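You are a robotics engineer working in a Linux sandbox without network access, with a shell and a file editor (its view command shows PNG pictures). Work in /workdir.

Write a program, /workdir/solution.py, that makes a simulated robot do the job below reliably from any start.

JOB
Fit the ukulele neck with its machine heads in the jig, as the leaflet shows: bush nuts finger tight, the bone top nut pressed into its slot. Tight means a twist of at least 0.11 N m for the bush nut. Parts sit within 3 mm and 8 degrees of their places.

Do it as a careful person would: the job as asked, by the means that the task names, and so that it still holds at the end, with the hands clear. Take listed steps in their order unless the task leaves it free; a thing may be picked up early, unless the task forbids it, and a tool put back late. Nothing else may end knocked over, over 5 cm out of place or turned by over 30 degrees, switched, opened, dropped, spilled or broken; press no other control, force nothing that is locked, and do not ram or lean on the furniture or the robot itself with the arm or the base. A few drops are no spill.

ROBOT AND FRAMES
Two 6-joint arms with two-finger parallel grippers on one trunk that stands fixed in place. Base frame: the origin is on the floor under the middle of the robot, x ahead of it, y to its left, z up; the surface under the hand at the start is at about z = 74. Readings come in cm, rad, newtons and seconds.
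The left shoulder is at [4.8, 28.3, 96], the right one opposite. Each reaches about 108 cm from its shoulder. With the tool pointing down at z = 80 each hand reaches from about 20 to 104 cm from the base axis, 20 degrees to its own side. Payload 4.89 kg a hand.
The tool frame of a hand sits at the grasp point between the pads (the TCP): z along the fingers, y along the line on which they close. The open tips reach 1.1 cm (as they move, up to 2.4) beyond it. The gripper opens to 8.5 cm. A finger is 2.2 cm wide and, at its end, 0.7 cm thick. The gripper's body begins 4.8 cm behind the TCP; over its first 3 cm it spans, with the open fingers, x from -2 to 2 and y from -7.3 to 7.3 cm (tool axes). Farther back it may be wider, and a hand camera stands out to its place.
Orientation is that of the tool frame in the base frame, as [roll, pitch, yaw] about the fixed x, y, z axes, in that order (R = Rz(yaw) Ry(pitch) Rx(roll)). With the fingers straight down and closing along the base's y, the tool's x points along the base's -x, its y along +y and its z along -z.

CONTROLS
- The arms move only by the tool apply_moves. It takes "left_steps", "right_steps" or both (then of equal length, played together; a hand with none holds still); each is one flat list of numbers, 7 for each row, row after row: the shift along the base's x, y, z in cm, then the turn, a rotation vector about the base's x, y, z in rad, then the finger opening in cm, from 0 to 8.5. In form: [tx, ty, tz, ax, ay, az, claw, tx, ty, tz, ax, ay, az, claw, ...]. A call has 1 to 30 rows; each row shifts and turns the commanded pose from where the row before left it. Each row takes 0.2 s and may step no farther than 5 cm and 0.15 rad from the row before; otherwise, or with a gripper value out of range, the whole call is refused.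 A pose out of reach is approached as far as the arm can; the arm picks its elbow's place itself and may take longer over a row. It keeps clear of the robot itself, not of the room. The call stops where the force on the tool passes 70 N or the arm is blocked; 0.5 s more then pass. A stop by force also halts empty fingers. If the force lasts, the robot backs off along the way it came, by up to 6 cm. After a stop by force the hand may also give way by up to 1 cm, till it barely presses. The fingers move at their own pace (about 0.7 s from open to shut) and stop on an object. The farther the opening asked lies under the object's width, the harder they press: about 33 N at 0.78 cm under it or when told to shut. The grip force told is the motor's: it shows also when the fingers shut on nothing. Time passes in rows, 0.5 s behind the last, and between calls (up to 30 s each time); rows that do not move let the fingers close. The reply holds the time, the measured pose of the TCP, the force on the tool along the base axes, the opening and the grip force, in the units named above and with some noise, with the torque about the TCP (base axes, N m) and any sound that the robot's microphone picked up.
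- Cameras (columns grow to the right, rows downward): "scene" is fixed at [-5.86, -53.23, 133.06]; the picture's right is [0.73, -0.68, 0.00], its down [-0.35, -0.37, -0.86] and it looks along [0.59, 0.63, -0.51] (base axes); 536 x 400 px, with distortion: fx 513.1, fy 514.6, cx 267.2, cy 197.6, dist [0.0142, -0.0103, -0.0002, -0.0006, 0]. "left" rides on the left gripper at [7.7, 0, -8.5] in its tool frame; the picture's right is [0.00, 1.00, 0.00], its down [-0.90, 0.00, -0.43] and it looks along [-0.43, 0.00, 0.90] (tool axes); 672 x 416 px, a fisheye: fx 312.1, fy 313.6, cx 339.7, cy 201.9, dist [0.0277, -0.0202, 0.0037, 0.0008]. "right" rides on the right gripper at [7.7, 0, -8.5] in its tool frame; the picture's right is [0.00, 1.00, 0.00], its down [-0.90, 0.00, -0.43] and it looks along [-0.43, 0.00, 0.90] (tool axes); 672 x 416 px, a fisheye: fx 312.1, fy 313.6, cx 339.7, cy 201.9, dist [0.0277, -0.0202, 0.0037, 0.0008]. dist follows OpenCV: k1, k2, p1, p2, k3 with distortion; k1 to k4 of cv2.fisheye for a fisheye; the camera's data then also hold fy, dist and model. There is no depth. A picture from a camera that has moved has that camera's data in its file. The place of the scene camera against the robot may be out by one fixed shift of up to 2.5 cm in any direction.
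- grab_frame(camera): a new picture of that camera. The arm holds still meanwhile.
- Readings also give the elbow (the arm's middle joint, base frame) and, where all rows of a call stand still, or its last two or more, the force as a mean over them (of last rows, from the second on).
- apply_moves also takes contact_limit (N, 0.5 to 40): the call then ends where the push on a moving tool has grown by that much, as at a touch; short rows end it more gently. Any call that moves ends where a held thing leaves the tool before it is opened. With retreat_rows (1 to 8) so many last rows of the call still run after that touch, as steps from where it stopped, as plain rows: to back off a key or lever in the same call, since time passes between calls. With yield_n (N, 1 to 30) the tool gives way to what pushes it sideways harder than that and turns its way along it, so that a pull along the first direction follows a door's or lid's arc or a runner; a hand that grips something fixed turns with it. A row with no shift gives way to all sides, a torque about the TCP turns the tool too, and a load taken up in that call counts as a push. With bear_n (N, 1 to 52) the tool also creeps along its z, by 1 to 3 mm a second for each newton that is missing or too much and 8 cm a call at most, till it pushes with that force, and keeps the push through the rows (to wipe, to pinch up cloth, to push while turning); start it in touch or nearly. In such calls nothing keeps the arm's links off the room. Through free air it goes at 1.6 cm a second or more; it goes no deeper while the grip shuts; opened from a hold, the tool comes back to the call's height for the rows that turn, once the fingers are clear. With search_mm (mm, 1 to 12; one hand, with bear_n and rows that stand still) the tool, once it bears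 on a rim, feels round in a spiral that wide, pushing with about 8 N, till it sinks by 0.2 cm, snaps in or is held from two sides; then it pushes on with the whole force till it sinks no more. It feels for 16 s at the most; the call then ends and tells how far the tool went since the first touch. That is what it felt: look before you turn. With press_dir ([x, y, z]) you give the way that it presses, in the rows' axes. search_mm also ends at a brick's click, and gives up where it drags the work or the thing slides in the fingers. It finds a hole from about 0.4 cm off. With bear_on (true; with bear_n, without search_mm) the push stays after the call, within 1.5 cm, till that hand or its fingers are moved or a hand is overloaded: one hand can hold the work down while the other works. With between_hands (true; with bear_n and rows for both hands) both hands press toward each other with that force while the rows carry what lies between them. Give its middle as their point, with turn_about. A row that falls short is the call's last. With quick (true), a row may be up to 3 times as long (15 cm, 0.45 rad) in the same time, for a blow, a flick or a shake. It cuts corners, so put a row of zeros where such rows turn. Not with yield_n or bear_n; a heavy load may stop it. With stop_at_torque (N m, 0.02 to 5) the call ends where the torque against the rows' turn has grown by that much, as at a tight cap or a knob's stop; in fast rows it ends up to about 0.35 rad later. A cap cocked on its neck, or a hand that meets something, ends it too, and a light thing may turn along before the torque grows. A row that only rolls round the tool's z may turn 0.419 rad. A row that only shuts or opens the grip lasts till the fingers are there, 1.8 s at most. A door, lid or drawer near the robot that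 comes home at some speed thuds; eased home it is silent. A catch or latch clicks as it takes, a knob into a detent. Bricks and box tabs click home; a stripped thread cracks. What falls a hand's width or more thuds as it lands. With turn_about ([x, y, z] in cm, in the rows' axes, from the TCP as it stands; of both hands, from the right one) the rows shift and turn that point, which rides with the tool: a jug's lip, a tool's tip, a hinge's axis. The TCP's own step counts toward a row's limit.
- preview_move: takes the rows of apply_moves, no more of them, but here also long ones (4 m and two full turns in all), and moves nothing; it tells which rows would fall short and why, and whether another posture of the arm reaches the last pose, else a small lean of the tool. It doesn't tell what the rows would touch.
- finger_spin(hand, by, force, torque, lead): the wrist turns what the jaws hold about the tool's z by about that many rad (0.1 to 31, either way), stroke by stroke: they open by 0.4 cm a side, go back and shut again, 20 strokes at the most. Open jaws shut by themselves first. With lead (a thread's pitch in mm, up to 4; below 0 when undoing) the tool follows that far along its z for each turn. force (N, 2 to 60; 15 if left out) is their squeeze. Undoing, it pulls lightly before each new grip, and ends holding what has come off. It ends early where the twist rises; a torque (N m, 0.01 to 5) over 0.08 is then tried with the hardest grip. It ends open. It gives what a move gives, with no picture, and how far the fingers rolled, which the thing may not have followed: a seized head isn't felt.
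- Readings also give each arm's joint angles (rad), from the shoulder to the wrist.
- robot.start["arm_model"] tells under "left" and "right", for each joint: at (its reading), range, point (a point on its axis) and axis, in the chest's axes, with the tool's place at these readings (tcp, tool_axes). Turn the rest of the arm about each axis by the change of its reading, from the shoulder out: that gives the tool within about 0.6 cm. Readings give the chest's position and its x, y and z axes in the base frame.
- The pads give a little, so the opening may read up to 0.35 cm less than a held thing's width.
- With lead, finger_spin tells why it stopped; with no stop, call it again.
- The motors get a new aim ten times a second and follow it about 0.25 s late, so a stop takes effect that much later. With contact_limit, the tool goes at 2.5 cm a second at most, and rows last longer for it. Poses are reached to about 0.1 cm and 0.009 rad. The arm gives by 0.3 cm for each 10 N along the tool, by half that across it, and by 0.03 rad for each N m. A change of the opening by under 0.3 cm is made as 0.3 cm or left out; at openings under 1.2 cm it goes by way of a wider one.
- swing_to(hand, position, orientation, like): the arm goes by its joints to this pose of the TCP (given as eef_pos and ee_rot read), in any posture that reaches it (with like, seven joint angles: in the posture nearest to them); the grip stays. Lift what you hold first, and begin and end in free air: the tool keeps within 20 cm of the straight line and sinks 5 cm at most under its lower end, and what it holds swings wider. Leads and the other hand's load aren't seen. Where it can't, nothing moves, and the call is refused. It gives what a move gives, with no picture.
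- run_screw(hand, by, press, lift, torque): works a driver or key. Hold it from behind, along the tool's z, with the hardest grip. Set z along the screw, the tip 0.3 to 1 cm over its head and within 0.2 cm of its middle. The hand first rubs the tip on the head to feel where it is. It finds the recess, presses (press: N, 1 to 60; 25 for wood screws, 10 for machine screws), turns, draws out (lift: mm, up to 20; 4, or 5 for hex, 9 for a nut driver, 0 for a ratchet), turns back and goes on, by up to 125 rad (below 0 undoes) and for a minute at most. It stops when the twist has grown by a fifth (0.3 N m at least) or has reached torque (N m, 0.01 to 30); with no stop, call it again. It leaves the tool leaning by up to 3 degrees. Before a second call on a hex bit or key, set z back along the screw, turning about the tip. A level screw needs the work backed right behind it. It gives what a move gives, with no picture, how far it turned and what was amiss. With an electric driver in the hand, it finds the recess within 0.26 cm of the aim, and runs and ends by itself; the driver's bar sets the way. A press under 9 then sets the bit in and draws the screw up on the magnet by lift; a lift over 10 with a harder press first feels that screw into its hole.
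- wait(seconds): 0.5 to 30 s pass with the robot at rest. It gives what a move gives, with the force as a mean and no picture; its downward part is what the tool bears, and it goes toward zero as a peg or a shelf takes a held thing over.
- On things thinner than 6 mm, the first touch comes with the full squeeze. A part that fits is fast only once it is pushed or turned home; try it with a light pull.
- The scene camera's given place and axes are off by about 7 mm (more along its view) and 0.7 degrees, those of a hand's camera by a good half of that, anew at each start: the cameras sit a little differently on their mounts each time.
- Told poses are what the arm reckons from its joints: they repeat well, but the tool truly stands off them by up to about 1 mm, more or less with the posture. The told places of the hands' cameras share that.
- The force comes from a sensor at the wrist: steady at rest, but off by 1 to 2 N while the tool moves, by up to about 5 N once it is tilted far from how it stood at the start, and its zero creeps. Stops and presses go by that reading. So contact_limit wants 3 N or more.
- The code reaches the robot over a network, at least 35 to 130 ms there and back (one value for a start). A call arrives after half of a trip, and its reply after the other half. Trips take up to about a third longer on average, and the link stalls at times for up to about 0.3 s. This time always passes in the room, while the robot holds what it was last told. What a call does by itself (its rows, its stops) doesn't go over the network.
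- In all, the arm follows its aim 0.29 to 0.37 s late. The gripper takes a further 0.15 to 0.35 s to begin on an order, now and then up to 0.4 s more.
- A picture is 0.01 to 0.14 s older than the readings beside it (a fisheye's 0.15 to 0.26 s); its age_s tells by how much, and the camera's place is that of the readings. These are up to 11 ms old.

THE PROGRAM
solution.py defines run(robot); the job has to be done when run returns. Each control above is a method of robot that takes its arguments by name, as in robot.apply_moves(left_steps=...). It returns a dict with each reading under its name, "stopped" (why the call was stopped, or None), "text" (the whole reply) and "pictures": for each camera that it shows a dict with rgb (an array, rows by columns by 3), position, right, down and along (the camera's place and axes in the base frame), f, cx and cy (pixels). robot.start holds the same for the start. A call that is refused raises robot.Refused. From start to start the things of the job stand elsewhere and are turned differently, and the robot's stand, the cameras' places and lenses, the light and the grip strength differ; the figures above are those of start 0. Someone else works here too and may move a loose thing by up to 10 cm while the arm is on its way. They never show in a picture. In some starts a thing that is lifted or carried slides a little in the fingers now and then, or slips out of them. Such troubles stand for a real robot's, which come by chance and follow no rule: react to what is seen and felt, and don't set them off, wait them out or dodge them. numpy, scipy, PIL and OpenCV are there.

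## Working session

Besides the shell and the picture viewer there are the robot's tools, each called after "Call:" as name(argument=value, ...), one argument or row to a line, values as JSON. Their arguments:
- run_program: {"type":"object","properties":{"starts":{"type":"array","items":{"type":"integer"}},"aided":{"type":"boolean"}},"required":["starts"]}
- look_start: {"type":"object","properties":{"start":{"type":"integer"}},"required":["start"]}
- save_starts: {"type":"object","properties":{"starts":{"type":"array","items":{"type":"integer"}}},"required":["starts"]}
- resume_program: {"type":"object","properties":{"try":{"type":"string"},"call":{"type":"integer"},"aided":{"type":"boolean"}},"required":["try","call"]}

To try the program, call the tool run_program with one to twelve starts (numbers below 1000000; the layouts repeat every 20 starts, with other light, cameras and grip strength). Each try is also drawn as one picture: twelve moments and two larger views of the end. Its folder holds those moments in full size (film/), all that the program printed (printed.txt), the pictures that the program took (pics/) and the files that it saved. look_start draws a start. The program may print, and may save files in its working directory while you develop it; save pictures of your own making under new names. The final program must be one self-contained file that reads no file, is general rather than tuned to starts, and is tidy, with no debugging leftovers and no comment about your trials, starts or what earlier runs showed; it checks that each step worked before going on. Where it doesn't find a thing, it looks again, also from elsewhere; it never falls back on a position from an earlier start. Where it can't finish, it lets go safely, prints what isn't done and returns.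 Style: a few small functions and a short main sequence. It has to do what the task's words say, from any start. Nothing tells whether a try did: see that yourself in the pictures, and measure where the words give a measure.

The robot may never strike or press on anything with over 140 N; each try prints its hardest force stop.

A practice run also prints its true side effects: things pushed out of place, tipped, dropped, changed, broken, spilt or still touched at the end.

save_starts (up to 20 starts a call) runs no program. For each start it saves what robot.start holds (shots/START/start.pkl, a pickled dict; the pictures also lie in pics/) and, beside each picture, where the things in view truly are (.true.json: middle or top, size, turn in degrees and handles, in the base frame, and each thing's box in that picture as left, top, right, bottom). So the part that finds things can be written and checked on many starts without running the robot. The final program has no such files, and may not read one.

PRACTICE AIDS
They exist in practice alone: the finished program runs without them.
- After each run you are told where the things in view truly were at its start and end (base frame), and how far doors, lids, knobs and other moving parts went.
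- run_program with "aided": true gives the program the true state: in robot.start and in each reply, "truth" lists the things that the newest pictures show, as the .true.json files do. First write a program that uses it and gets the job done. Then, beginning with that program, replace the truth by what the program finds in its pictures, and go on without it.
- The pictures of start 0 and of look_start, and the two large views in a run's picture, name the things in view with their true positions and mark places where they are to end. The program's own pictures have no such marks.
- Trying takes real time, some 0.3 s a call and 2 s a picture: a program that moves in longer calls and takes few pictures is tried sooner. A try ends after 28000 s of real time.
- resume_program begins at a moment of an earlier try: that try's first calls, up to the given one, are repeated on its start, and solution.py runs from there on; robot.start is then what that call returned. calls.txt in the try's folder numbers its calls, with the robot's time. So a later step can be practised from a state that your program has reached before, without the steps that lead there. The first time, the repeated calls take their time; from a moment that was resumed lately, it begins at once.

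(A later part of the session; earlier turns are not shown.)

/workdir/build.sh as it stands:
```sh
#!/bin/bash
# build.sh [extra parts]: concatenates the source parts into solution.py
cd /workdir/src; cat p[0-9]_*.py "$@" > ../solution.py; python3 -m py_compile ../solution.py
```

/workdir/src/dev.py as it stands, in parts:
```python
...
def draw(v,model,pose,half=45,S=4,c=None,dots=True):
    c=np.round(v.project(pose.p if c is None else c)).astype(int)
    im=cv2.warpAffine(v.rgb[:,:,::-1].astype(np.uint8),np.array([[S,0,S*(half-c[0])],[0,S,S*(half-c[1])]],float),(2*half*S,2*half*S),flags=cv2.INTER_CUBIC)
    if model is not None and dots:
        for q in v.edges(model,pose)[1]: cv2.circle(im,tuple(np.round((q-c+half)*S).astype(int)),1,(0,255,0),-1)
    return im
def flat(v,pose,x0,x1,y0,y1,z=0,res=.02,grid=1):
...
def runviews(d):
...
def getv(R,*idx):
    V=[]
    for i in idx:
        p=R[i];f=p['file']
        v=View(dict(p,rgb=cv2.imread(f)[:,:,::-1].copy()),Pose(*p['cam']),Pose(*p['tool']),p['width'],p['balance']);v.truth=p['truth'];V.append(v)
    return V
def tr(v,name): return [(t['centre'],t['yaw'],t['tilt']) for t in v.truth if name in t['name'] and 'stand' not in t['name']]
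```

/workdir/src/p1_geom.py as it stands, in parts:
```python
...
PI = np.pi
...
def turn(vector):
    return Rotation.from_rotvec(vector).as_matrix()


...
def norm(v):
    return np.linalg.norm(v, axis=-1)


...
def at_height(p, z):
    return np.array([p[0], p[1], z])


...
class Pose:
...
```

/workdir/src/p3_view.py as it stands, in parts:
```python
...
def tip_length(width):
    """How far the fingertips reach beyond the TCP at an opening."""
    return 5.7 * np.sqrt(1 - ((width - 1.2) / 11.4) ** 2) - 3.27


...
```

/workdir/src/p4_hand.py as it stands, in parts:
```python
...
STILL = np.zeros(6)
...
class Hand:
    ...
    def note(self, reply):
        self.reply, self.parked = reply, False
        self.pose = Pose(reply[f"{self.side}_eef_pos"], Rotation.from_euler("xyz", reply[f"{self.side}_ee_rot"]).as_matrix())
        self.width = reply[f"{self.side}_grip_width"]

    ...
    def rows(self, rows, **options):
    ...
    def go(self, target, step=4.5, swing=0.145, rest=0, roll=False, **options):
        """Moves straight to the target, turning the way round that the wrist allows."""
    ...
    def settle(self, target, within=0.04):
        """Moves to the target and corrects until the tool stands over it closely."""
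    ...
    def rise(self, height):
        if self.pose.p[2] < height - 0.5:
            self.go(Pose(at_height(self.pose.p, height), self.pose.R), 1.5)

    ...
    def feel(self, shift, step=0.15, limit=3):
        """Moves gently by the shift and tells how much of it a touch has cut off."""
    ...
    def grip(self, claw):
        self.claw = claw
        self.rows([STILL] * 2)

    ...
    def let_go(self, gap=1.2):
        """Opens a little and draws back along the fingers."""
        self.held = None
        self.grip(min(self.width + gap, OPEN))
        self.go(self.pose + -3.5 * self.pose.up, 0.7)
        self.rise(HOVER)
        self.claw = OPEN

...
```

```bash
cd /workdir/runs; for s in 41 42 43 44; do echo == $s; grep -vE "search|feel|free_spot" 028_start$s/log.txt | sed -E 's/array\(//g; s/\[[0-9]+\] [0-9.]+ ->/->/' | cut -c1-170 | grep -v "take  .*None" | grep -v choose_grasp; done
```

```text
== 41
[27 32s] survey  -> None
[33 67s] locate machine head [#29,#31,#33] [40.21, 16.64, 73.89]) -> [0.66,<[40.19 16.62 74.07] y127.8 t0.0>]
[44 90s]    !! apply_moves None ['heard: thud']
[54 106s] DROPPED machine head <[46.  26.5 74. ] y158.8 t180.0> machine head [48.4, 29.9, 75.3] 112.0 90 [#50, #52, #54]
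[54 106s] locate machine head [#50,#52,#54] [48.4, 29.9, 75.3]) -> [0.33,<[50.12 29.48 77.06] y-149.7 t117.8>]
[60 114s] locate machine head [#56,#58,#60] [61.52, 23.23, 73.98]) -> [0.61,<[61.47 23.18 74.05] y34.5 t0.0>]
[78 148s] DROPPED machine head <[55. 22. 74.] y157.8 t180.0> machine head [56.9, 22.6, 76.3] -78.0 0 [#74, #76, #78]
[78 148s] locate machine head [#74,#76,#78] [56.9, 22.6, 76.3]) -> [0.30,<[55.39 20.98 75.75] y12.5 t112.3>]
[84 156s] locate machine head [#80,#82,#84] [49.58, 17.2 , 73.93]) -> [0.65,<[49.6  17.19 74.08] y120.1 t0.0>]
[102 193s] DROPPED machine head <[41.5 16.  74. ] y143.8 t180.0> machine head [47.8, 8.9, 76.3] 26.0 0 [#98, #100, #102]
[102 193s] locate machine head [#98,#100,#102] [47.8,  8.9, 76.3]) -> [0.04,<[47.24 10.81 76.25] y-87.1 t106.5>]
[108 200s] locate machine head [#104,#106,#108] [48.26,  7.58, 73.94]) -> [0.68,<[48.28  7.57 74.06] y116.6 t0.0>]
[126 239s] DROPPED machine head <[53.5 11.5 74. ] y147.3 t180.0> machine head [46.8, 18.9, 76.3] 49.0 0 [#122, #124, #126]
[126 239s] locate machine head [#122,#124,#126] [46.8, 18.9, 76.3]) -> [0.11,<[45.72 20.09 76.62] y-125.1 t112.4>]
[132 254s] locate bush nut [#128,#130,#132] [ 54.2 , -24.17,  75.2 ]) -> [0.73,<[ 54.23 -24.18  75.27] y31.9 t0.0>]
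[150 292s] DROPPED bush nut <[53.5 11.5 74. ] y147.3 t180.0> bush nut [50.4, 9.7, 74.4] 171.0 0 [#146, #148, #150]
[150 292s] locate bush nut [#146,#148,#150] [50.4,  9.7, 74.4]) -> [0.82,<[50.43  9.72 74.53] y20.9 t0.0>]
[158 308s] locate bush nut [#154,#156,#158] [ 52.93, -30.92,  74.37]) -> [0.67,<[ 52.87 -30.91  74.49] y49.1 t0.0>]
[177 344s] DROPPED bush nut <[53.5 14.5 74. ] y-130.1 t180.0> bush nut [50.4, 9.7, 74.4] 171.0 0 [#173, #175, #177]
[177 344s] locate bush nut [#173,#175,#177] [50.4,  9.7, 74.4]) -> [0.74,<[50.34  9.68 74.47] y21.8 t0.0>]
[185 364s] locate washer [#181,#183,#185] [ 53.27, -20.07,  75.57]) -> [0.80,<[ 53.31 -20.07  75.62] y3.9 t0.0>]
[193 383s]    !! apply_moves None ['heard: thud']
[203 400s] DROPPED washer <[53.5 14.5 74. ] y149.9 t180.0> bush washer [53.9, 14.0, 74.1] 31.0 0 [#199, #201, #203]
[203 400s] locate washer [#199,#201,#203] [53.9, 14. , 74.1]) -> [0.77,<[53.94 13.96 74.11] y3.0 t0.0>]
[209 422s] locate bone nut [#205,#207,#209] [ 41.17, -27.82,  74.37]) -> [0.71,<[ 41.2  -27.82  74.53] y59.0 t0.0>]
[227 462s] DROPPED bone nut <[53.5 14.5 74. ] y149.9 t180.0> bone top nut [55.6, 19.1, 74.3] 138.0 90 [#223, #225, #227]
[227 462s] locate bone nut [#223,#225,#227] [55.6, 19.1, 74.3]) -> [0.66,<[55.61 19.17 74.28] y-20.9 t96.4>]
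[227 462s] END real 603
== 42
[27 31s] survey  -> None
[33 67s] locate machine head [#29,#31,#33] [50.93, 11.47, 73.97]) -> [0.68,<[50.87 11.45 74.08] y-173.5 t0.0>]
[51 100s] DROPPED machine head <[47.5 19.  74. ] y151.0 t180.0> machine head [47.2, 17.2, 76.3] 151.0 0 [#47, #49, #51]
[51 100s] locate machine head [#47,#49,#51] [47.2, 17.2, 76.3]) -> [-0.01,<[46.08 17.73 75.6 ] y60.6 t104.4>]
[57 107s] locate machine head [#53,#55,#57] [52.17,  6.32, 74.1 ]) -> [0.69,<[52.21  6.32 74.12] y-11.6 t0.0>]
[75 145s] DROPPED machine head <[43.  23.5 74. ] y153.4 t180.0> machine head [45.1, 21.8, 76.3] -128.0 0 [#71, #73, #75]
[75 145s] locate machine head [#71,#73,#75] [45.1, 21.8, 76.3]) -> [0.32,<[46.31 19.97 75.96] y128.9 t107.8>]
[81 153s] locate machine head [#77,#79,#81] [56.54, 26.81, 73.99]) -> [0.65,<[56.49 26.81 74.06] y-93.3 t0.0>]
[99 189s] DROPPED machine head <[53.5 13.  74. ] y148.6 t180.0> machine head [47.2, 17.2, 76.3] 151.0 0 [#95, #97, #99]
[99 189s] locate machine head [#95,#97,#99] [47.2, 17.2, 76.3]) -> [-0.00,<[46.1  15.84 76.38] y71.2 t107.5>]
[105 196s] locate machine head [#101,#103,#105] [50.18, 25.8 , 73.98]) -> [0.67,<[50.1  25.77 74.09] y100.6 t0.0>]
[123 232s] DROPPED machine head <[52. 13. 74.] y147.8 t180.0> machine head [54.2, 13.2, 76.3] -70.0 0 [#119, #121, #123]
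[123 232s] locate machine head [#119,#121,#123] [54.2, 13.2, 76.3]) -> [0.26,<[55.96 13.71 76.56] y-169.3 t110.9>]
[129 246s] locate bush nut [#125,#127,#129] [ 53.69, -20.38,  75.25]) -> [0.70,<[ 53.74 -20.42  75.31] y15.4 t0.0>]
[147 283s] DROPPED bush nut <[47.5  8.5 74. ] y141.1 t180.0> bush nut [44.2, 7.9, 74.4] 162.0 0 [#143, #145, #147]
[147 283s] locate bush nut [#143,#145,#147] [44.2,  7.9, 74.4]) -> [0.73,<[44.31  7.83 74.53] y11.1 t0.0>]
[153 291s] locate bush nut [#149,#151,#153] [57.13, -6.27, 74.48]) -> [0.69,<[57.16 -6.3  74.56] y10.7 t0.0>]
[158 303s] take  left <[56.97 -6.33 76.69] y10.7 t180.0> 1.65 0.50 RAISED Setback('the fingers met something')
[158 303s] SETBACK the fingers met something
[165 312s] locate washer [#161,#163,#165] [ 53.31, -10.86,  75.55]) -> [0.78,<[ 53.56 -11.62  75.74] y2.4 t0.0>]
[173 327s] take  left <[ 53.56 -11.62  77.95] y-177.6 t180.0> 1.80 0.50 RAISED Setback('the grip missed')
[173 327s] SETBACK the grip missed
[180 348s] locate bone nut [#176,#178,#180] [ 43.82, -25.41,  75.54]) -> [0.75,<[ 43.91 -25.56  74.57] y93.8 t0.0>]
[198 390s] DROPPED bone nut <[44.5 34.  74. ] y168.3 t180.0> bone top nut [48.1, 32.5, 74.3] 14.0 90 [#194, #196, #198]
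[198 390s] locate bone nut [#194,#196,#198] [48.1, 32.5, 74.3]) -> [0.66,<[48.16 32.52 74.26] y1.3 t90.3>]
[198 390s] END real 526
== 43
[27 32s] survey  -> None
[33 68s] locate machine head [#29,#31,#33] [52.03, 28.21, 73.96]) -> [0.69,<[52.   28.22 73.97] y-79.4 t0.0>]
[51 103s] DROPPED machine head <[58. 16. 74.] y153.4 t180.0> machine head [56.3, 14.5, 74.8] -12.0 105 [#47, #49, #51]
[51 103s] locate machine head [#47,#49,#51] [56.3, 14.5, 74.8]) -> [0.36,<[58.27 16.26 75.63] y-83.3 t105.8>]
[57 110s] locate machine head [#53,#55,#57] [53.24,  7.58, 74.  ]) -> [0.69,<[53.18  7.6  73.98] y-73.2 t0.0>]
[75 145s] DROPPED machine head <[53.5 35.5 74. ] y172.2 t180.0> machine head [52.7, 38.3, 76.5] -180.0 90 [#71, #73, #75]
[75 145s] locate machine head [#71,#73,#75] [52.7, 38.3, 76.5]) -> [0.32,<[53.44 36.26 76.28] y82.6 t106.2>]
[81 153s] locate machine head [#77,#79,#81] [61.8 , 23.9 , 73.94]) -> [0.61,<[61.78 23.94 74.01] y-70.7 t0.0>]
[99 189s] DROPPED machine head <[55.  23.5 74. ] y159.3 t180.0> machine head [53.4, 26.7, 76.2] -146.0 104 [#95, #97, #99]
[99 189s] locate machine head [#95,#97,#99] [53.4, 26.7, 76.2]) -> [0.35,<[55.15 24.92 75.45] y121.8 t107.1>]
[105 197s] locate machine head [#101,#103,#105] [61.48,  9.79, 74.03]) -> [0.66,<[61.45  9.8  74.  ] y-132.1 t0.0>]
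[116 219s]    !! apply_moves stopped in row 13 (left hand): the held thing left the tool; the commanded pose is now the measured one []
[116 219s] SETBACK stopped in row 13 (left hand): the held thing left the tool; the commanded pose is now the measured one
[123 233s] locate bush nut [#119,#121,#123] [61.73,  2.43, 74.5 ]) -> [0.73,<[61.67  2.44 74.36] y46.5 t0.0>]
[144 276s] DROPPED bush nut <[46. 28. 74.] y160.7 t180.0> bush nut [54.3, 19.3, 74.8] 2.0 90 [#140, #142, #144]
[144 276s] locate bush nut [#140,#142,#144] [54.3, 19.3, 74.8]) -> [0.56,<[54.27 19.33 74.72] y2.1 t89.8>]
[152 292s] locate bush nut [#148,#150,#152] [ 62.37, -23.43,  74.37]) -> [0.76,<[ 62.3  -23.46  74.45] y42.3 t0.0>]
[170 332s] DROPPED bush nut <[53.5 11.5 74. ] y-131.6 t180.0> bush nut [58.2, 12.7, 74.4] -33.0 180 [#166, #168, #170]
[170 332s] locate bush nut [#166,#168,#170] [58.2, 12.7, 74.4]) -> [0.76,<[58.22 12.64 74.47] y-3.0 t0.0>]
[178 352s] locate washer [#174,#176,#178] [ 58.33, -10.83,  75.61]) -> [0.79,<[ 58.28 -10.89  75.56] y-3.8 t0.0>]
[186 372s]    !! apply_moves None ['heard: thud']
[196 390s] DROPPED washer <[47.5 32.5 74. ] y167.1 t180.0> bush washer [53.4, 29.5, 74.9] 128.0 90 [#192, #194, #196]
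[196 390s] locate washer [#192,#194,#196] [53.4, 29.5, 74.9]) -> [0.36,<[53.35 29.49 74.87] y-34.1 t77.8>]
[202 411s] locate bone nut [#198,#200,#202] [39.98,  3.15, 74.63]) -> [0.77,<[39.94  3.15 74.46] y12.5 t0.0>]
[210 434s]    !! apply_moves None ['heard: thud']
[220 452s] DROPPED bone nut <[46.  32.5 74. ] y166.6 t180.0> bone top nut [41.6, 27.5, 74.3] -115.0 90 [#216, #218, #220]
[220 452s] locate bone nut [#216,#218,#220] [41.6, 27.5, 74.3]) -> [0.70,<[41.57 27.51 74.19] y73.6 t87.6>]
[220 452s] END real 603
== 44
[27 32s] survey  -> None
[33 66s] locate machine head [#29,#31,#33] [49.38, 29.39, 74.  ]) -> [0.68,<[49.34 29.42 74.06] y141.2 t0.0>]
[51 103s] DROPPED machine head <[59.5 41.5 74. ] y179.5 t180.0> machine head [57.0, 39.4, 76.3] 50.0 0 [#47, #49, #51]
[51 103s] locate machine head [#47,#49,#51] [57. , 39.4, 76.3]) -> [0.35,<[58.53 39.88 75.8 ] y-104.7 t104.4>]
[57 111s] locate machine head [#53,#55,#57] [60.91, 21.81, 73.96]) -> [0.69,<[60.86 21.83 74.09] y152.4 t0.0>]
[75 147s] DROPPED machine head <[49.  38.5 74. ] y175.3 t180.0> machine head [47.9, 40.1, 76.3] 168.0 0 [#71, #73, #75]
[75 147s] locate machine head [#71,#73,#75] [47.9, 40.1, 76.3]) -> [0.18,<[47.21 38.31 76.23] y78.2 t107.1>]
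[81 154s] locate machine head [#77,#79,#81] [54.52, 32.96, 73.98]) -> [0.68,<[54.46 32.97 74.07] y44.2 t0.0>]
[100 194s] DROPPED machine head <[64. 34. 74.] y172.1 t180.0> machine head [64.5, 33.0, 76.3] -60.0 0 [#96, #98, #100]
[100 194s] locate machine head [#96,#98,#100] [64.5, 33. , 76.3]) -> [-0.07,<[63.01 32.19 75.65] y33.7 t111.3>]
[106 201s] locate machine head [#102,#104,#106] [63.26, 28.44, 74.  ]) -> [0.67,<[63.09 28.41 74.1 ] y18.6 t0.0>]
[115 222s]    !! apply_moves None ['heard: thud']
[125 240s] DROPPED machine head <[49.  29.5 74. ] y163.8 t180.0> machine head [47.9, 40.1, 76.3] 168.0 0 [#121, #123, #125]
[125 240s] locate machine head [#121,#123,#125] [47.9, 40.1, 76.3]) -> [-0.06,<[46.63 40.23 75.79] y79.4 t106.5>]
[131 256s] locate bush nut [#127,#129,#131] [ 59.6 , -19.69,  74.39]) -> [0.73,<[ 59.62 -19.65  74.49] y32.3 t0.0>]
[149 294s] DROPPED bush nut <[49.  29.5 74. ] y163.8 t180.0> bush nut [52.9, 35.3, 74.8] -73.0 90 [#145, #147, #149]
[149 294s] locate bush nut [#145,#147,#149] [52.9, 35.3, 74.8]) -> [0.54,<[52.94 35.28 74.81] y106.2 t89.2>]
[155 303s] locate bush nut [#151,#153,#155] [44.5 ,  2.78, 74.48]) -> [0.77,<[44.49  2.82 74.5 ] y4.3 t0.0>]
[173 340s] DROPPED bush nut <[49.  29.5 74. ] y163.8 t180.0> bush nut [47.2, 30.3, 74.8] 41.0 90 [#169, #171, #173]
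[173 340s] locate bush nut [#169,#171,#173] [47.2, 30.3, 74.8]) -> [0.57,<[47.22 30.33 74.82] y39.9 t89.6>]
[179 349s] locate washer [#175,#177,#179] [61.71,  4.5 , 75.59]) -> [0.77,<[61.67  4.53 75.69] y-1.9 t0.0>]
[188 370s]    !! apply_moves None ['heard: thud']
[198 387s] DROPPED washer <[64. 22. 74.] y161.0 t180.0> bush washer [64.7, 21.5, 74.1] 53.0 0 [#194, #196, #198]
[198 387s] locate washer [#194,#196,#198] [64.7, 21.5, 74.1]) -> [0.77,<[64.71 21.58 74.1 ] y1.0 t0.0>]
[206 415s] locate bone nut [#202,#204,#206] [ 67.01, -21.98,  74.51]) -> [0.74,<[ 66.98 -21.98  74.53] y151.1 t0.0>]
[224 451s] DROPPED bone nut <[58. 13. 74.] y-133.4 t180.0> bone top nut [55.6, 24.7, 74.3] -171.0 90 [#220, #222, #224]
[224 451s] locate bone nut [#220,#222,#224] [55.6, 24.7, 74.3]) -> [0.70,<[55.54 24.64 74.23] y16.7 t88.5>]
[224 451s] END real 586
```

View /workdir/runs/028_start42/film.png

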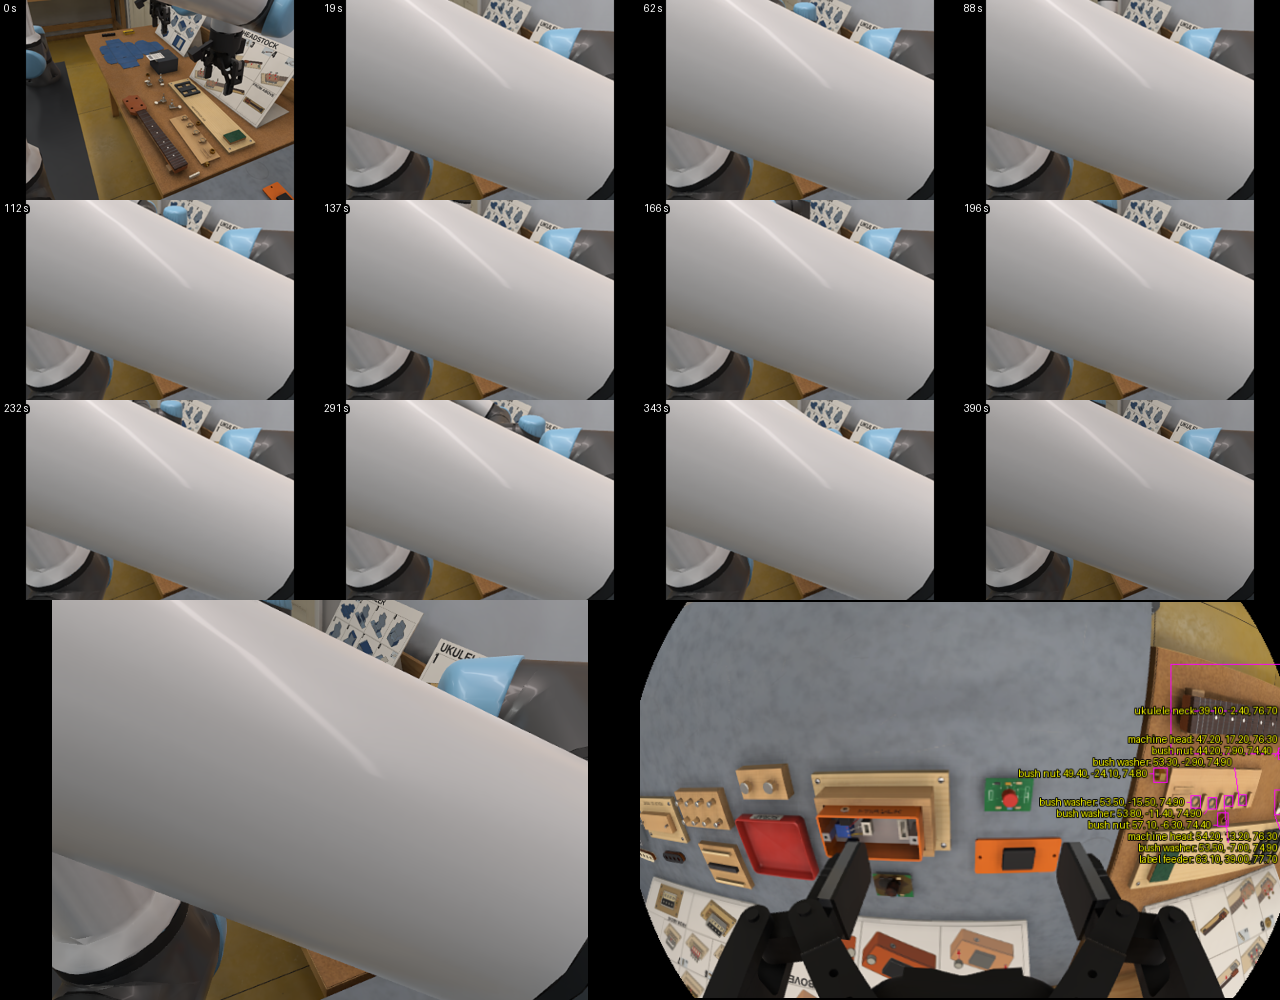

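```bash
cd /workdir/src; sed -n '/#149/,/#176/p' ../runs/028_start42/log.txt | cut -c1-200; cat > t13.py <<'E'
from dev import *
R=runviews('028_start42')
V=getv(R,149,151,153,161,163,165,176,178,180)
for v in V[::3]: print(tr(v,'washer'),tr(v,'bush nut'))
c=np.array([55,-8.,75])
cv2.imwrite('../v/a.png',np.vstack([np.hstack([draw(v,None,Pose(c),190,1) for v in V[i:i+3]]) for i in(0,3,6)]))
E
python3 t13.py
```

```text
[153 291s] locate bush nut [#149,#151,#153] array([57.13, -6.27, 74.48]) [225] 1.80 -> [0.69,<[57.16 -6.3  74.56] y10.7 t0.0>]
[153 291s] choose_grasp -> [<[56.97 -6.33 76.69] y10.7 t180.0>,<[ 0.2  -0.    2.13] y-0.0 t180.0>,grip1.65,True]
[155 298s] feel left array([-0.02, -0.04, -4.75]) 0.50 -> -0.03
[157 302s] feel left array([-0. ,  0. , -2.5]) 0.25 -> 0.93
[158 303s] take  left <[56.97 -6.33 76.69] y10.7 t180.0> 1.65 0.50 RAISED Setback('the fingers met something')
[158 303s] SETBACK the fingers met something
[165 312s] locate washer [#161,#163,#165] array([ 53.31, -10.86,  75.55]) [81] 1.80 -> [0.78,<[ 53.56 -11.62  75.74] y2.4 t0.0>]
[165 312s] choose_grasp -> [<[ 53.56 -11.62  77.95] y-177.6 t180.0>,<[0.  0.  2.2] y-180.0 t180.0>,grip1.8,True]
[167 317s] feel left array([ 0.02,  0.01, -3.5 ]) 0.50 -> 0.07
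[169 321s] feel left array([-0. , -0. , -2.5]) 0.25 -> 0.04
[173 327s] take  left <[ 53.56 -11.62  77.95] y-177.6 t180.0> 1.80 0.50 RAISED Setback('the grip missed')
[173 327s] SETBACK the grip missed
[180 348s] locate bone nut [#176,#178,#180] array([ 43.82, -25.41,  75.54]) [270] 2.60 -> [0.75,<[ 43.91 -25.56  74.57] y93.8 t0.0>]
[([53.5, -3.2, 75.7], -90.0, 0), ([53.5, -7.4, 75.7], -90.0, 0), ([53.5, -11.6, 75.7], -90.0, 0), ([53.5, -15.8, 75.7], -90.0, 0)] [([52.9, 34.9, 74.4], 61.0, 0), ([44.2, 7.9, 74.4], 162.0, 0), ([57.1, -6.3, 74.4], -19.0, 0), ([49.4, -24.1, 74.8], -180.0, 90)]
[([53.5, -3.2, 75.7], -90.0, 0), ([53.5, -7.4, 75.7], -90.0, 0), ([53.5, -11.6, 75.7], -90.0, 0), ([53.5, -15.8, 75.7], -90.0, 0)] [([52.9, 34.9, 74.4], 61.0, 0), ([44.2, 7.9, 74.4], 162.0, 0), ([57.1, -6.3, 74.4], -19.0, 0), ([49.4, -24.1, 74.8], -180.0, 90)]
[([53.3, -2.9, 74.9], -88.0, 0), ([53.5, -7.0, 74.9], -88.0, 0), ([53.8, -11.4, 74.9], 92.0, 180), ([53.5, -15.5, 74.9], -88.0, 0)] [([52.9, 34.9, 74.4], 61.0, 0), ([44.2, 7.9, 74.4], 162.0, 0), ([57.1, -6.3, 74.4], -19.0, 0), ([49.4, -24.1, 74.8], -180.0, 90)]
```

View /workdir/v/a.png

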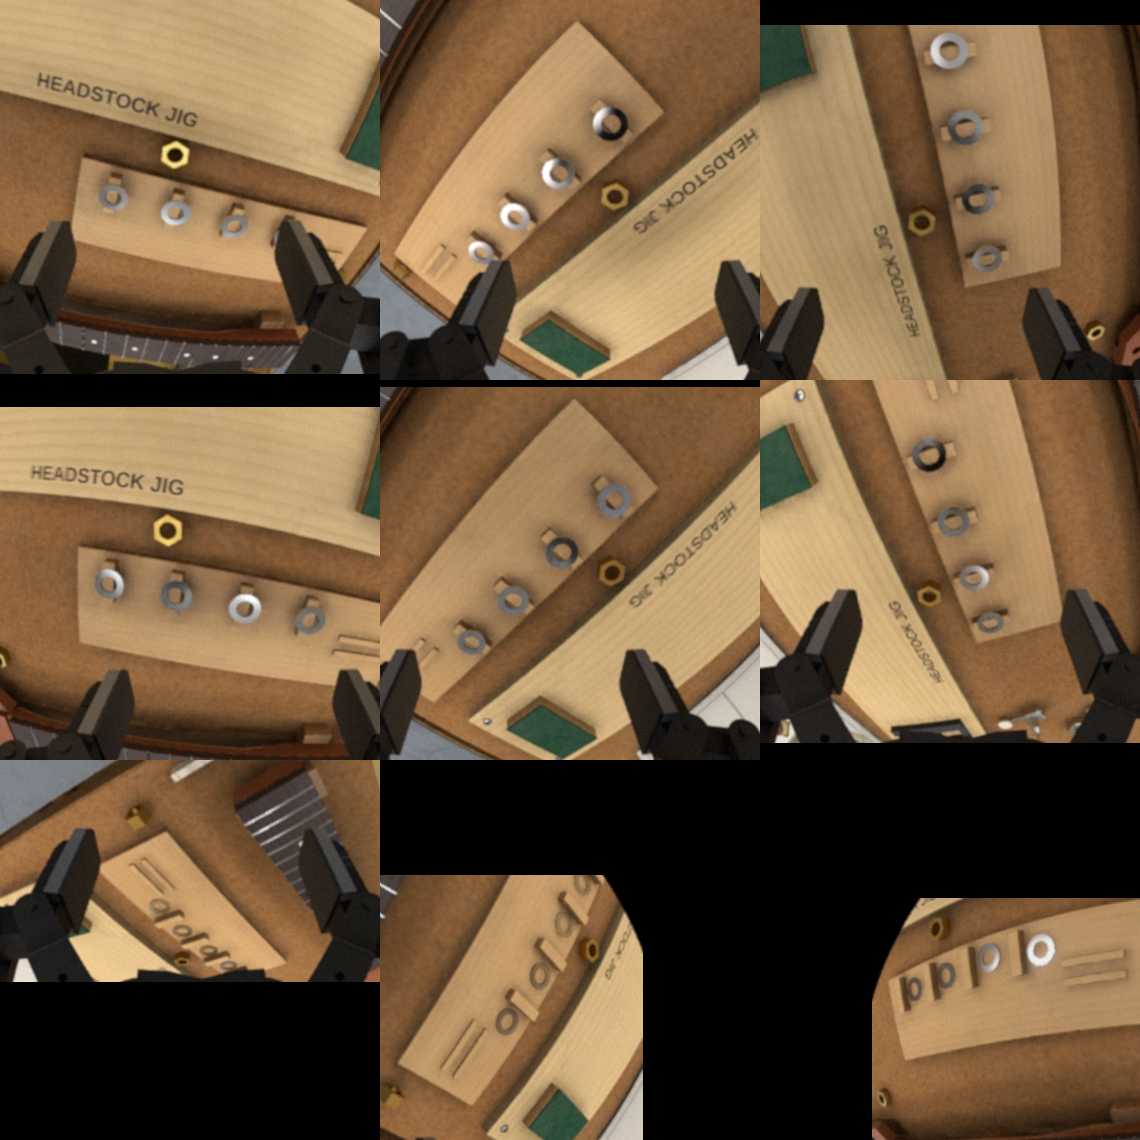

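```bash
cd /workdir/src; sed -n 165,176p ../runs/028_start42/calls.txt; cat ../runs/028_start42/printed.txt | head; cat > t13.py <<'E'
from dev import *
R=runviews('028_start42')
V=getv(R,9,125,163,180)
ims=[flat(v,Pose((0,0,0),turn(PI/2*Z)),-28,2,-60,-46,z=z,res=.04,grid=2) for v,z in zip(V,(74.8,)*4)]
cv2.imwrite('../v/a.png',np.vstack([np.hstack(ims[:2]),np.hstack(ims[2:])]))
E
python3 t13.py
```

```text
165 312.3 s grab_frame
166 314.9 s apply_moves
167 317.2 s apply_moves
168 318.5 s apply_moves
169 321.2 s apply_moves
170 322.8 s apply_moves
171 324.3 s apply_moves
172 326.2 s apply_moves
173 327.3 s apply_moves
174 328.3 s apply_moves
175 343.5 s apply_moves
176 343.5 s grab_frame
```

View /workdir/v/a.png

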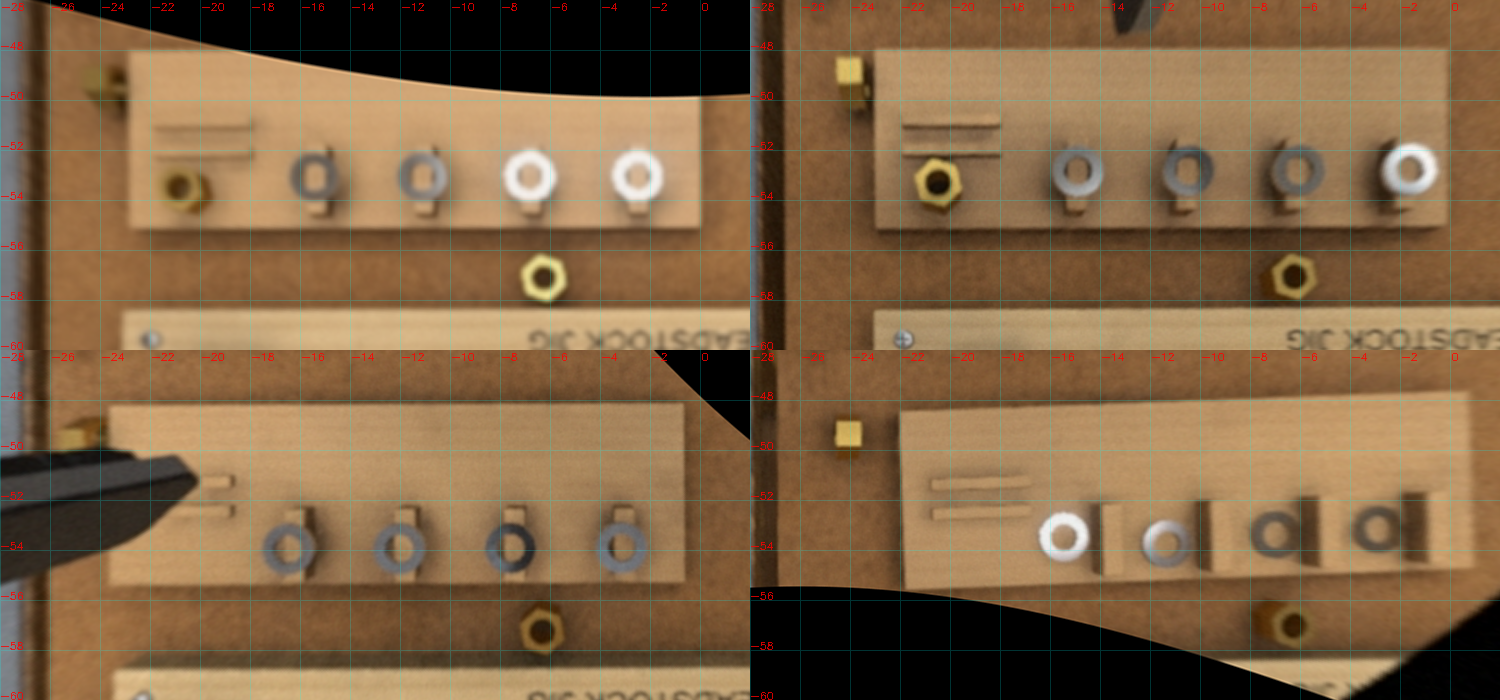

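```bash
cd /workdir/src; sed -n '/#125/,/#143/p' ../runs/028_start42/log.txt | cut -c1-200; cat > x7.py <<'E'

def run(robot):
    def show(tag,r):
        print(tag,r['left_eef_pos'],r['left_ee_rot'],'w',r['left_grip_width'],'F',r['left_ft_force'],r['stopped'],[l for l in r['text'].split('\n') if l.startswith('heard')])
    def pic():
        r=robot.grab_frame(camera='left');show('pic',r)
        print('   ',[(t['name'][-6:],t['centre'],t['tilt']) for t in r['truth'] if 'washer' in t['name'] or 'fittings' in t['name']])
    pic()
    for k in range(2):
        show('go',robot.apply_moves(left_steps=[0,0,0,0,0,0,0]*2));pic()
    show('open',robot.apply_moves(left_steps=[0,0,0,0,0,0,2]*2));pic()
E
cd ..; ./build.sh x7.py
```

```text
[129 246s] locate bush nut [#125,#127,#129] array([ 53.69, -20.38,  75.25]) [225] 1.80 -> [0.70,<[ 53.74 -20.42  75.31] y15.4 t0.0>]
[129 246s] choose_grasp -> [<[ 53.74 -20.42  77.43] y-164.6 t180.0>,<[-0.    0.    2.13] y180.0 t180.0>,grip1.65,True]
[131 252s] feel left array([ 0.01, -0.08, -4.06]) 0.50 -> -0.01
[133 256s] feel left array([-0. , -0. , -2.5]) 0.25 -> 0.09
[134 257s] take  left <[ 53.74 -20.42  77.43] y-164.6 t180.0> 1.65 0.50 -> None
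[134 257s] free_spot  left 0 -> <[47.5  8.5 74. ] y141.1 t180.0>
[147 283s] DROPPED bush nut <[47.5  8.5 74. ] y141.1 t180.0> bush nut [44.2, 7.9, 74.4] 162.0 0 [#143, #145, #147]
```

Call:
resume_program(
  try="028_start42",
  call=169,
  aided=true,
)

```text
start 42: the program crashed; ended at 321 s after 1 calls; force stops 0; side effects: none; picture: runs/029_start42/film.png
truly, at the start (base frame, cm): ukulele neck middle [39.1, -2.4, 76.7], turned -86.0 degrees; machine head middle [50.0, 27.2, 76.3], turned 11.0 degrees; bush washer middle [53.3, -2.5, 75.7], turned -90.0 degrees; machine head middle [56.2, 25.4, 76.3], turned 176.0 degrees; bush washer middle [53.3, -6.7, 75.7], turned -90.0 degrees; machine head middle [49.4, 11.5, 76.3], turned 96.0 degrees; bush washer middle [53.3, -10.9, 75.7], turned -90.0 degrees; machine head middle [53.6, 5.9, 76.3], turned -102.0 degrees; bush washer middle [53.3, -15.1, 75.7], turned -90.0 degrees; bush nut middle [52.9, 34.9, 74.4], turned 61.0 degrees; bush nut middle [53.7, -20.4, 75.2], turned -16.0 degrees; bush nut middle [57.1, -6.3, 74.4], turned -19.0 degrees; bush nut middle [49.4, -23.8, 74.8], turned -179.0 degrees; bone top nut middle [43.9, -25.5, 74.5], turned -86.0 degrees; address label middle [58.8, 39.0, 81.5], turned -90.0 degrees; fittings board middle [51.5, -11.5, 74.8], turned -90.0 degrees
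truly, at the end (base frame, cm): ukulele neck middle [39.1, -2.4, 76.7], turned -86.0 degrees; machine head middle [54.2, 13.2, 76.3], turned -70.0 degrees; bush washer middle [53.5, -3.2, 75.7], turned -90.0 degrees; bush washer middle [53.5, -7.4, 75.7], turned -90.0 degrees; machine head middle [47.2, 17.2, 76.3], turned 151.0 degrees; bush washer middle [53.5, -11.6, 75.7], turned -90.0 degrees; bush washer middle [53.5, -15.8, 75.7], turned -90.0 degrees; bush nut middle [44.2, 7.9, 74.4], turned 162.0 degrees; bush nut middle [57.1, -6.3, 74.4], turned -19.0 degrees; bush nut middle [49.4, -24.1, 74.8], turned -180.0 degrees; bone top nut middle [43.9, -25.5, 74.5], turned -86.0 degrees; fittings board middle [51.7, -12.1, 74.8], turned -90.0 degrees; neck stand middle [39.2, -4.0, 74.8], turned -86.0 degrees; phaser pedal middle [55.0, -61.0, 78.3], turned -90.0 degrees; new board middle [52.5, -45.0, 75.2], turned -90.0 degrees; back plate middle [62.0, -43.0, 74.8], turned -90.0 degrees
truly, parts that move: blue mailer right inner wall turns from 90 (shut) to 0 (open) degrees: -0 at the start, -0 to -0 on the way, -0 at the end; blue mailer right wall top turns from 90 (shut) to 0 (open) degrees: -0 at the start, -0 to -0 on the way, -0 at the end
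Traceback (most recent call last):
  File "solution.py", line 1146, in run
    pic()
    ~~~^^
  File "solution.py", line 1144, in pic
    r=robot.grab_frame(camera='left');show('pic',r)
                                      ~~~~^^^^^^^^^
  File "solution.py", line 1142, in show
    print(tag,r['left_eef_pos'],r['left_ee_rot'],'w',r['left_grip_width'],'F',r['left_ft_force'],r['stopped'],[l for l in r['text'].split('\n') if l.startswith('heard')])
              ~^^^^^^^^^^^^^^^^
KeyError: 'left_eef_pos'
```

```bash
cd /workdir/src; sed -i "s/r=robot.grab_frame(camera='left');show('pic',r)/r=robot.grab_frame(camera='left')/" x7.py; cd ..; ./build.sh x7.py
```

```text
(no output)
```

Call:
resume_program(
  try="028_start42",
  call=169,
  aided=true,
)

```text
start 42: the program ran to its end; ended at 325 s after 7 calls; force stops 0; side effects: uke board is still touched; picture: runs/030_start42/film.png
truly, at the start (base frame, cm): ukulele neck middle [39.1, -2.4, 76.7], turned -86.0 degrees; machine head middle [50.0, 27.2, 76.3], turned 11.0 degrees; bush washer middle [53.3, -2.5, 75.7], turned -90.0 degrees; machine head middle [56.2, 25.4, 76.3], turned 176.0 degrees; bush washer middle [53.3, -6.7, 75.7], turned -90.0 degrees; machine head middle [49.4, 11.5, 76.3], turned 96.0 degrees; bush washer middle [53.3, -10.9, 75.7], turned -90.0 degrees; machine head middle [53.6, 5.9, 76.3], turned -102.0 degrees; bush washer middle [53.3, -15.1, 75.7], turned -90.0 degrees; bush nut middle [52.9, 34.9, 74.4], turned 61.0 degrees; bush nut middle [53.7, -20.4, 75.2], turned -16.0 degrees; bush nut middle [57.1, -6.3, 74.4], turned -19.0 degrees; bush nut middle [49.4, -23.8, 74.8], turned -179.0 degrees; bone top nut middle [43.9, -25.5, 74.5], turned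 -86.0 degrees; address label middle [58.8, 39.0, 81.5], turned -90.0 degrees; fittings board middle [51.5, -11.5, 74.8], turned -90.0 degrees
truly, at the end (base frame, cm): ukulele neck middle [39.1, -2.4, 76.7], turned -86.0 degrees; machine head middle [54.2, 13.2, 76.3], turned -70.0 degrees; bush washer middle [53.2, -2.6, 74.9], turned -88.0 degrees; bush washer middle [53.4, -6.8, 74.9], turned -88.0 degrees; machine head middle [47.2, 17.2, 76.3], turned 151.0 degrees; bush washer middle [53.8, -11.7, 74.9], turned 91.0 degrees; bush washer middle [53.5, -15.3, 74.9], turned -88.0 degrees; bush nut middle [44.2, 7.9, 74.4], turned 162.0 degrees; bush nut middle [57.1, -6.3, 74.4], turned -19.0 degrees; bush nut middle [49.4, -24.1, 74.8], turned -180.0 degrees; bone top nut middle [43.9, -25.5, 74.5], turned -86.0 degrees; fittings board middle [51.6, -10.2, 74.8], turned -88.0 degrees; neck stand middle [39.2, -4.0, 74.8], turned -86.0 degrees; phaser pedal middle [55.0, -61.0, 78.3], turned -90.0 degrees; new board middle [52.5, -45.0, 75.2], turned -90.0 degrees; back plate middle [62.0, -43.0, 74.8], turned -90.0 degrees
    [('washer', [53.5, -3.2, 75.7], 0), ('washer', [53.5, -7.4, 75.7], 0), ('washer', [53.5, -11.6, 75.7], 0), ('washer', [53.5, -15.8, 75.7], 0), (' board', [51.7, -12.1, 74.8], 0)]
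go [53.5, -11.6, 77.9] [3.14, 0.002, -3.1] w 0.14 F [-0.3, 0.1, -0.4] None []
    [('washer', [53.3, -3.5, 74.9], 0), ('washer', [53.5, -7.6, 74.9], 0), ('washer', [53.7, -11.6, 75.7], 90), ('washer', [53.5, -16.1, 74.9], 0), (' board', [51.7, -11.0, 74.8], 0)]
go [53.51, -11.6, 77.9] [3.14, 0.002, -3.1] w 0.14 F [-0.1, 0.1, 0.1] None []
    [('washer', [53.3, -3.5, 74.9], 0), ('washer', [53.5, -7.6, 74.9], 0), ('washer', [53.7, -11.6, 75.7], 90), ('washer', [53.5, -16.1, 74.9], 0), (' board', [51.7, -11.0, 74.8], 0)]
open [53.53, -11.6, 77.95] [3.14, 0.002, -3.1] w 2.02 F [-0.7, -0.4, 1.5] None []
    [('washer', [53.2, -2.6, 74.9], 0), ('washer', [53.4, -6.8, 74.9], 0), ('washer', [53.8, -11.7, 74.9], 180), ('washer', [53.5, -15.3, 74.9], 0), (' board', [51.6, -10.2, 74.8], 0)]
```

```bash
cd /workdir/src; python3 - <<'E'
from dev import *
fs=sorted(glob.glob('../runs/030_start42/pics/*left.png'));print(fs)
ims=[cv2.resize(cv2.imread(f)[120:400,200:480],None,fx=1.6,fy=1.6,interpolation=cv2.INTER_CUBIC) for f in (fs[-4],fs[-3],fs[-1])]
cv2.imwrite('../v/a.png',np.hstack(ims))
E
```

```text
['../runs/030_start42/pics/202_left.png', '../runs/030_start42/pics/204_left.png', '../runs/030_start42/pics/206_left.png', '../runs/030_start42/pics/208_left.png']
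```

View /workdir/v/a.png

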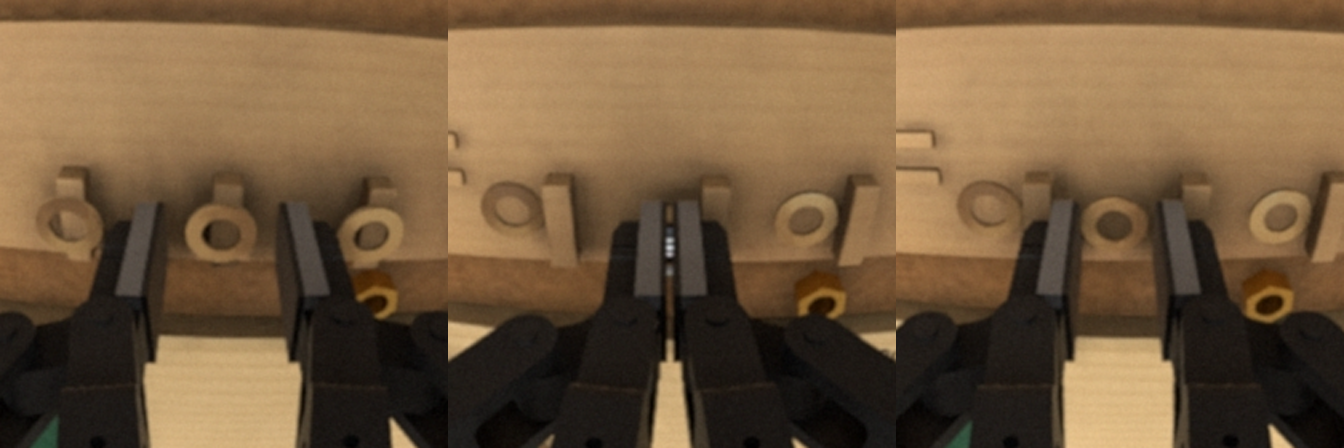

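```bash
cd /workdir/src; cat > x7.py <<'E'

def devhand(robot,side='left'):
    h=Hand.__new__(Hand);h.robot=robot;h.side=side;h.claw=3.0;h.base=np.array([6,42. if side=='left' else -42,0]);h.held=None
    h.note(robot.apply_moves(**{side+'_steps':[0,0,0,0,0,0,3.0]}));return h
def run(robot):
    h=devhand(robot);R=h.pose.R
    def washers():
        r=robot.grab_frame(camera='left');return [t for t in r['truth'] if 'washer' in t['name']]
    W=washers()
    for depth in(.45,.35,.27,.2,.13,.06):
      for k in(1,2):
        t=W[k]
        if t['centre'][2]<75.5: continue
        tool=Pose(np.array(t['centre'])+(tip_length(1.8)-depth)*Z,R)
        h.claw=3.0;h.go(Pose(at_height(h.pose.p,tool.p[2]+1.5),R),1);h.go(tool+1.5*Z,1);h.settle(tool);h.settle(tool);z=h.pose.p[2]-tool.p[2]
        h.grip(1.2);w=h.width;f=h.reply['left_gripper_force']
        h.go(h.pose+1*Z,.5,rest=1);t2=washers()[k];h.go(tool,.3,rest=1);h.grip(3.0);h.go(tool+1.5*Z,1);W=washers()
        print(depth,k,'dz %.2f w %.2f f %.0f'%(z,w,f),'lifted',t2['centre'],t2['tilt'],'after',W[k]['centre'],W[k]['tilt'])
E
cd ..; ./build.sh x7.py
```

```text
(no output)
```

Call:
resume_program(
  try="028_start42",
  call=169,
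  aided=true,
)

```text
start 42: the program crashed; ended at 503 s after 156 calls; force stops 0; side effects: none; picture: runs/031_start42/film.png
truly, at the start (base frame, cm): ukulele neck middle [39.1, -2.4, 76.7], turned -86.0 degrees; machine head middle [50.0, 27.2, 76.3], turned 11.0 degrees; bush washer middle [53.3, -2.5, 75.7], turned -90.0 degrees; machine head middle [56.2, 25.4, 76.3], turned 176.0 degrees; bush washer middle [53.3, -6.7, 75.7], turned -90.0 degrees; machine head middle [49.4, 11.5, 76.3], turned 96.0 degrees; bush washer middle [53.3, -10.9, 75.7], turned -90.0 degrees; machine head middle [53.6, 5.9, 76.3], turned -102.0 degrees; bush washer middle [53.3, -15.1, 75.7], turned -90.0 degrees; bush nut middle [52.9, 34.9, 74.4], turned 61.0 degrees; bush nut middle [53.7, -20.4, 75.2], turned -16.0 degrees; bush nut middle [57.1, -6.3, 74.4], turned -19.0 degrees; bush nut middle [49.4, -23.8, 74.8], turned -179.0 degrees; bone top nut middle [43.9, -25.5, 74.5], turned -86.0 degrees; address label middle [58.8, 39.0, 81.5], turned -90.0 degrees; fittings board middle [51.5, -11.5, 74.8], turned -90.0 degrees
truly, at the end (base frame, cm): ukulele neck middle [39.1, -2.4, 76.7], turned -86.0 degrees; machine head middle [54.2, 13.2, 76.3], turned -70.0 degrees; bush washer middle [53.5, -3.2, 75.7], turned -90.0 degrees; machine head middle [45.8, 24.6, 76.3], turned 53.0 degrees; bush washer middle [53.4, -7.5, 75.7], turned -88.0 degrees; machine head middle [47.2, 17.2, 76.3], turned 151.0 degrees; bush washer middle [53.4, -11.1, 75.7], turned -83.0 degrees; machine head middle [44.9, 21.9, 76.3], turned -126.0 degrees; bush washer middle [53.5, -15.8, 75.7], turned -90.0 degrees; bush nut middle [44.2, 7.9, 74.4],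 turned 162.0 degrees; bush nut middle [57.1, -6.3, 74.4], turned -19.0 degrees; bush nut middle [49.4, -24.1, 74.8], turned -180.0 degrees; bone top nut middle [43.9, -25.5, 74.5], turned -86.0 degrees; fittings board middle [51.7, -12.1, 74.8], turned -90.0 degrees; neck stand middle [39.2, -4.0, 74.8], turned -86.0 degrees; phaser pedal middle [55.0, -61.0, 78.3], turned -90.0 degrees
0.45 1 dz 0.01 w 1.76 f 17 lifted [53.5, -7.3, 76.6] 1 after [53.5, -7.4, 75.7] 0
0.45 2 dz -0.03 w 1.76 f 17 lifted [53.5, -11.5, 76.6] 1 after [53.5, -11.6, 75.7] 0
0.35 1 dz -0.05 w 1.76 f 17 lifted [53.5, -7.4, 76.6] 1 after [53.5, -7.4, 75.7] 0
0.35 2 dz 0.02 w 1.76 f 18 lifted [53.5, -11.6, 76.7] 1 after [53.5, -11.6, 75.7] 0
0.27 1 dz -0.00 w 1.76 f 18 lifted [53.5, -7.4, 76.7] 0 after [53.5, -7.4, 75.7] 0
0.27 2 dz 0.04 w 1.76 f 17 lifted [53.5, -11.6, 76.6] 0 after [53.5, -11.6, 75.7] 0
0.2 1 dz -0.01 w 1.76 f 18 lifted [53.5, -7.4, 76.7] 1 after [53.5, -7.4, 75.7] 0
0.2 2 dz -0.06 w 1.76 f 17 lifted [53.6, -11.6, 76.7] 0 after [53.5, -11.6, 75.7] 0
0.13 1 dz -0.01 w 1.76 f 17 lifted [53.5, -7.4, 76.6] 2 after [53.4, -7.5, 75.7] 0
Traceback (most recent call last):
  File "solution.py", line 1155, in run
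    h.go(h.pose+1*Z,.5,rest=1);t2=washers()[k];h.go(tool,.3,rest=1);h.grip(3.0);h.go(tool+1.5*Z,1);W=washers()
    ~~~~^^^^^^^^^^^^^^^^^^^^^^
  File "solution.py", line 429, in go
    self.rows([np.r_[0, 0, 0, np.sign(rolls) * ROLL * Z]] * abs(rolls) + rows + [STILL] * rest, **options)
    ~~~~~~~~~^^^^^^^^^^^^^^^^^^^^^^^^^^^^^^^^^^^^^^^^^^^^^^^^^^^^^^^^^^^^^^^^^^^^^^^^^^^^^^^^^^^^^^^^^^^^^
  File "solution.py", line 416, in rows
    raise Setback(self.reply["stopped"])
<run_path>.Setback: stopped in row 4 (left hand): the held thing left the tool; the commanded pose is now the measured one
```

```bash
cd /workdir/src; cat > x7.py <<'E'

def devhand(robot,side='left'):
    h=Hand.__new__(Hand);h.robot=robot;h.side=side;h.claw=3.0;h.base=np.array([6,42. if side=='left' else -42,0]);h.held=None
    h.note(robot.apply_moves(**{side+'_steps':[0,0,0,0,0,0,3.0]}));return h
def run(robot):
    h=devhand(robot);R=h.pose.R
    def washer():
        r=robot.grab_frame(camera='left');return min((t for t in r['truth'] if 'washer' in t['name']),key=lambda t:norm(np.array(t['centre'])-h.pose.p))
    h.go(h.pose+-.1*Z,rest=1);h.grip(1.2);h.rise(80);h.go(Pose((45.5,-12,80),R),2,rest=1);print(h.feel(-4.5*Z,.25));h.let_go()
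    for k,(mode,claw) in enumerate([('feel',1.2)]*4+[('bear',1.2)]*3+[('feel',1.4)]*2):
      try:
        h.claw=3.0;h.go(Pose(at_height(h.pose.p,79),R),1.5,rest=1);t=washer()
        tool=Pose(np.array(t['centre'])+(tip_length(1.8)-.4)*Z,R)
        h.settle(tool+1.5*Z);short=h.feel(-1.5*Z,.2);z=h.pose.p[2]-tip_length(3)-74;F=h.reply['left_ft_force']
        if mode=='bear':
            h.claw=claw;h.rows([STILL]*4,bear_n=3)
        else: h.grip(claw)
        w=h.width;F2=h.reply['left_ft_force']
        h.go(h.pose+1.5*Z,.5,rest=1);t2=washer();dz=t2['centre'][2]-(h.pose.p[2]-tip_length(1.8));h.feel(-2*Z,.2);h.grip(3.0);h.go(tool+1.5*Z,1)
        print(mode,claw,'short %.2f tip %.2f w %.2f dz %.2f'%(short,z,w,dz),F,F2,'lifted',t2['centre'],t2['tilt'])
      except Setback as e: print(mode,claw,e)
E
cd ..; ./build.sh x7.py
```

```text
(no output)
```

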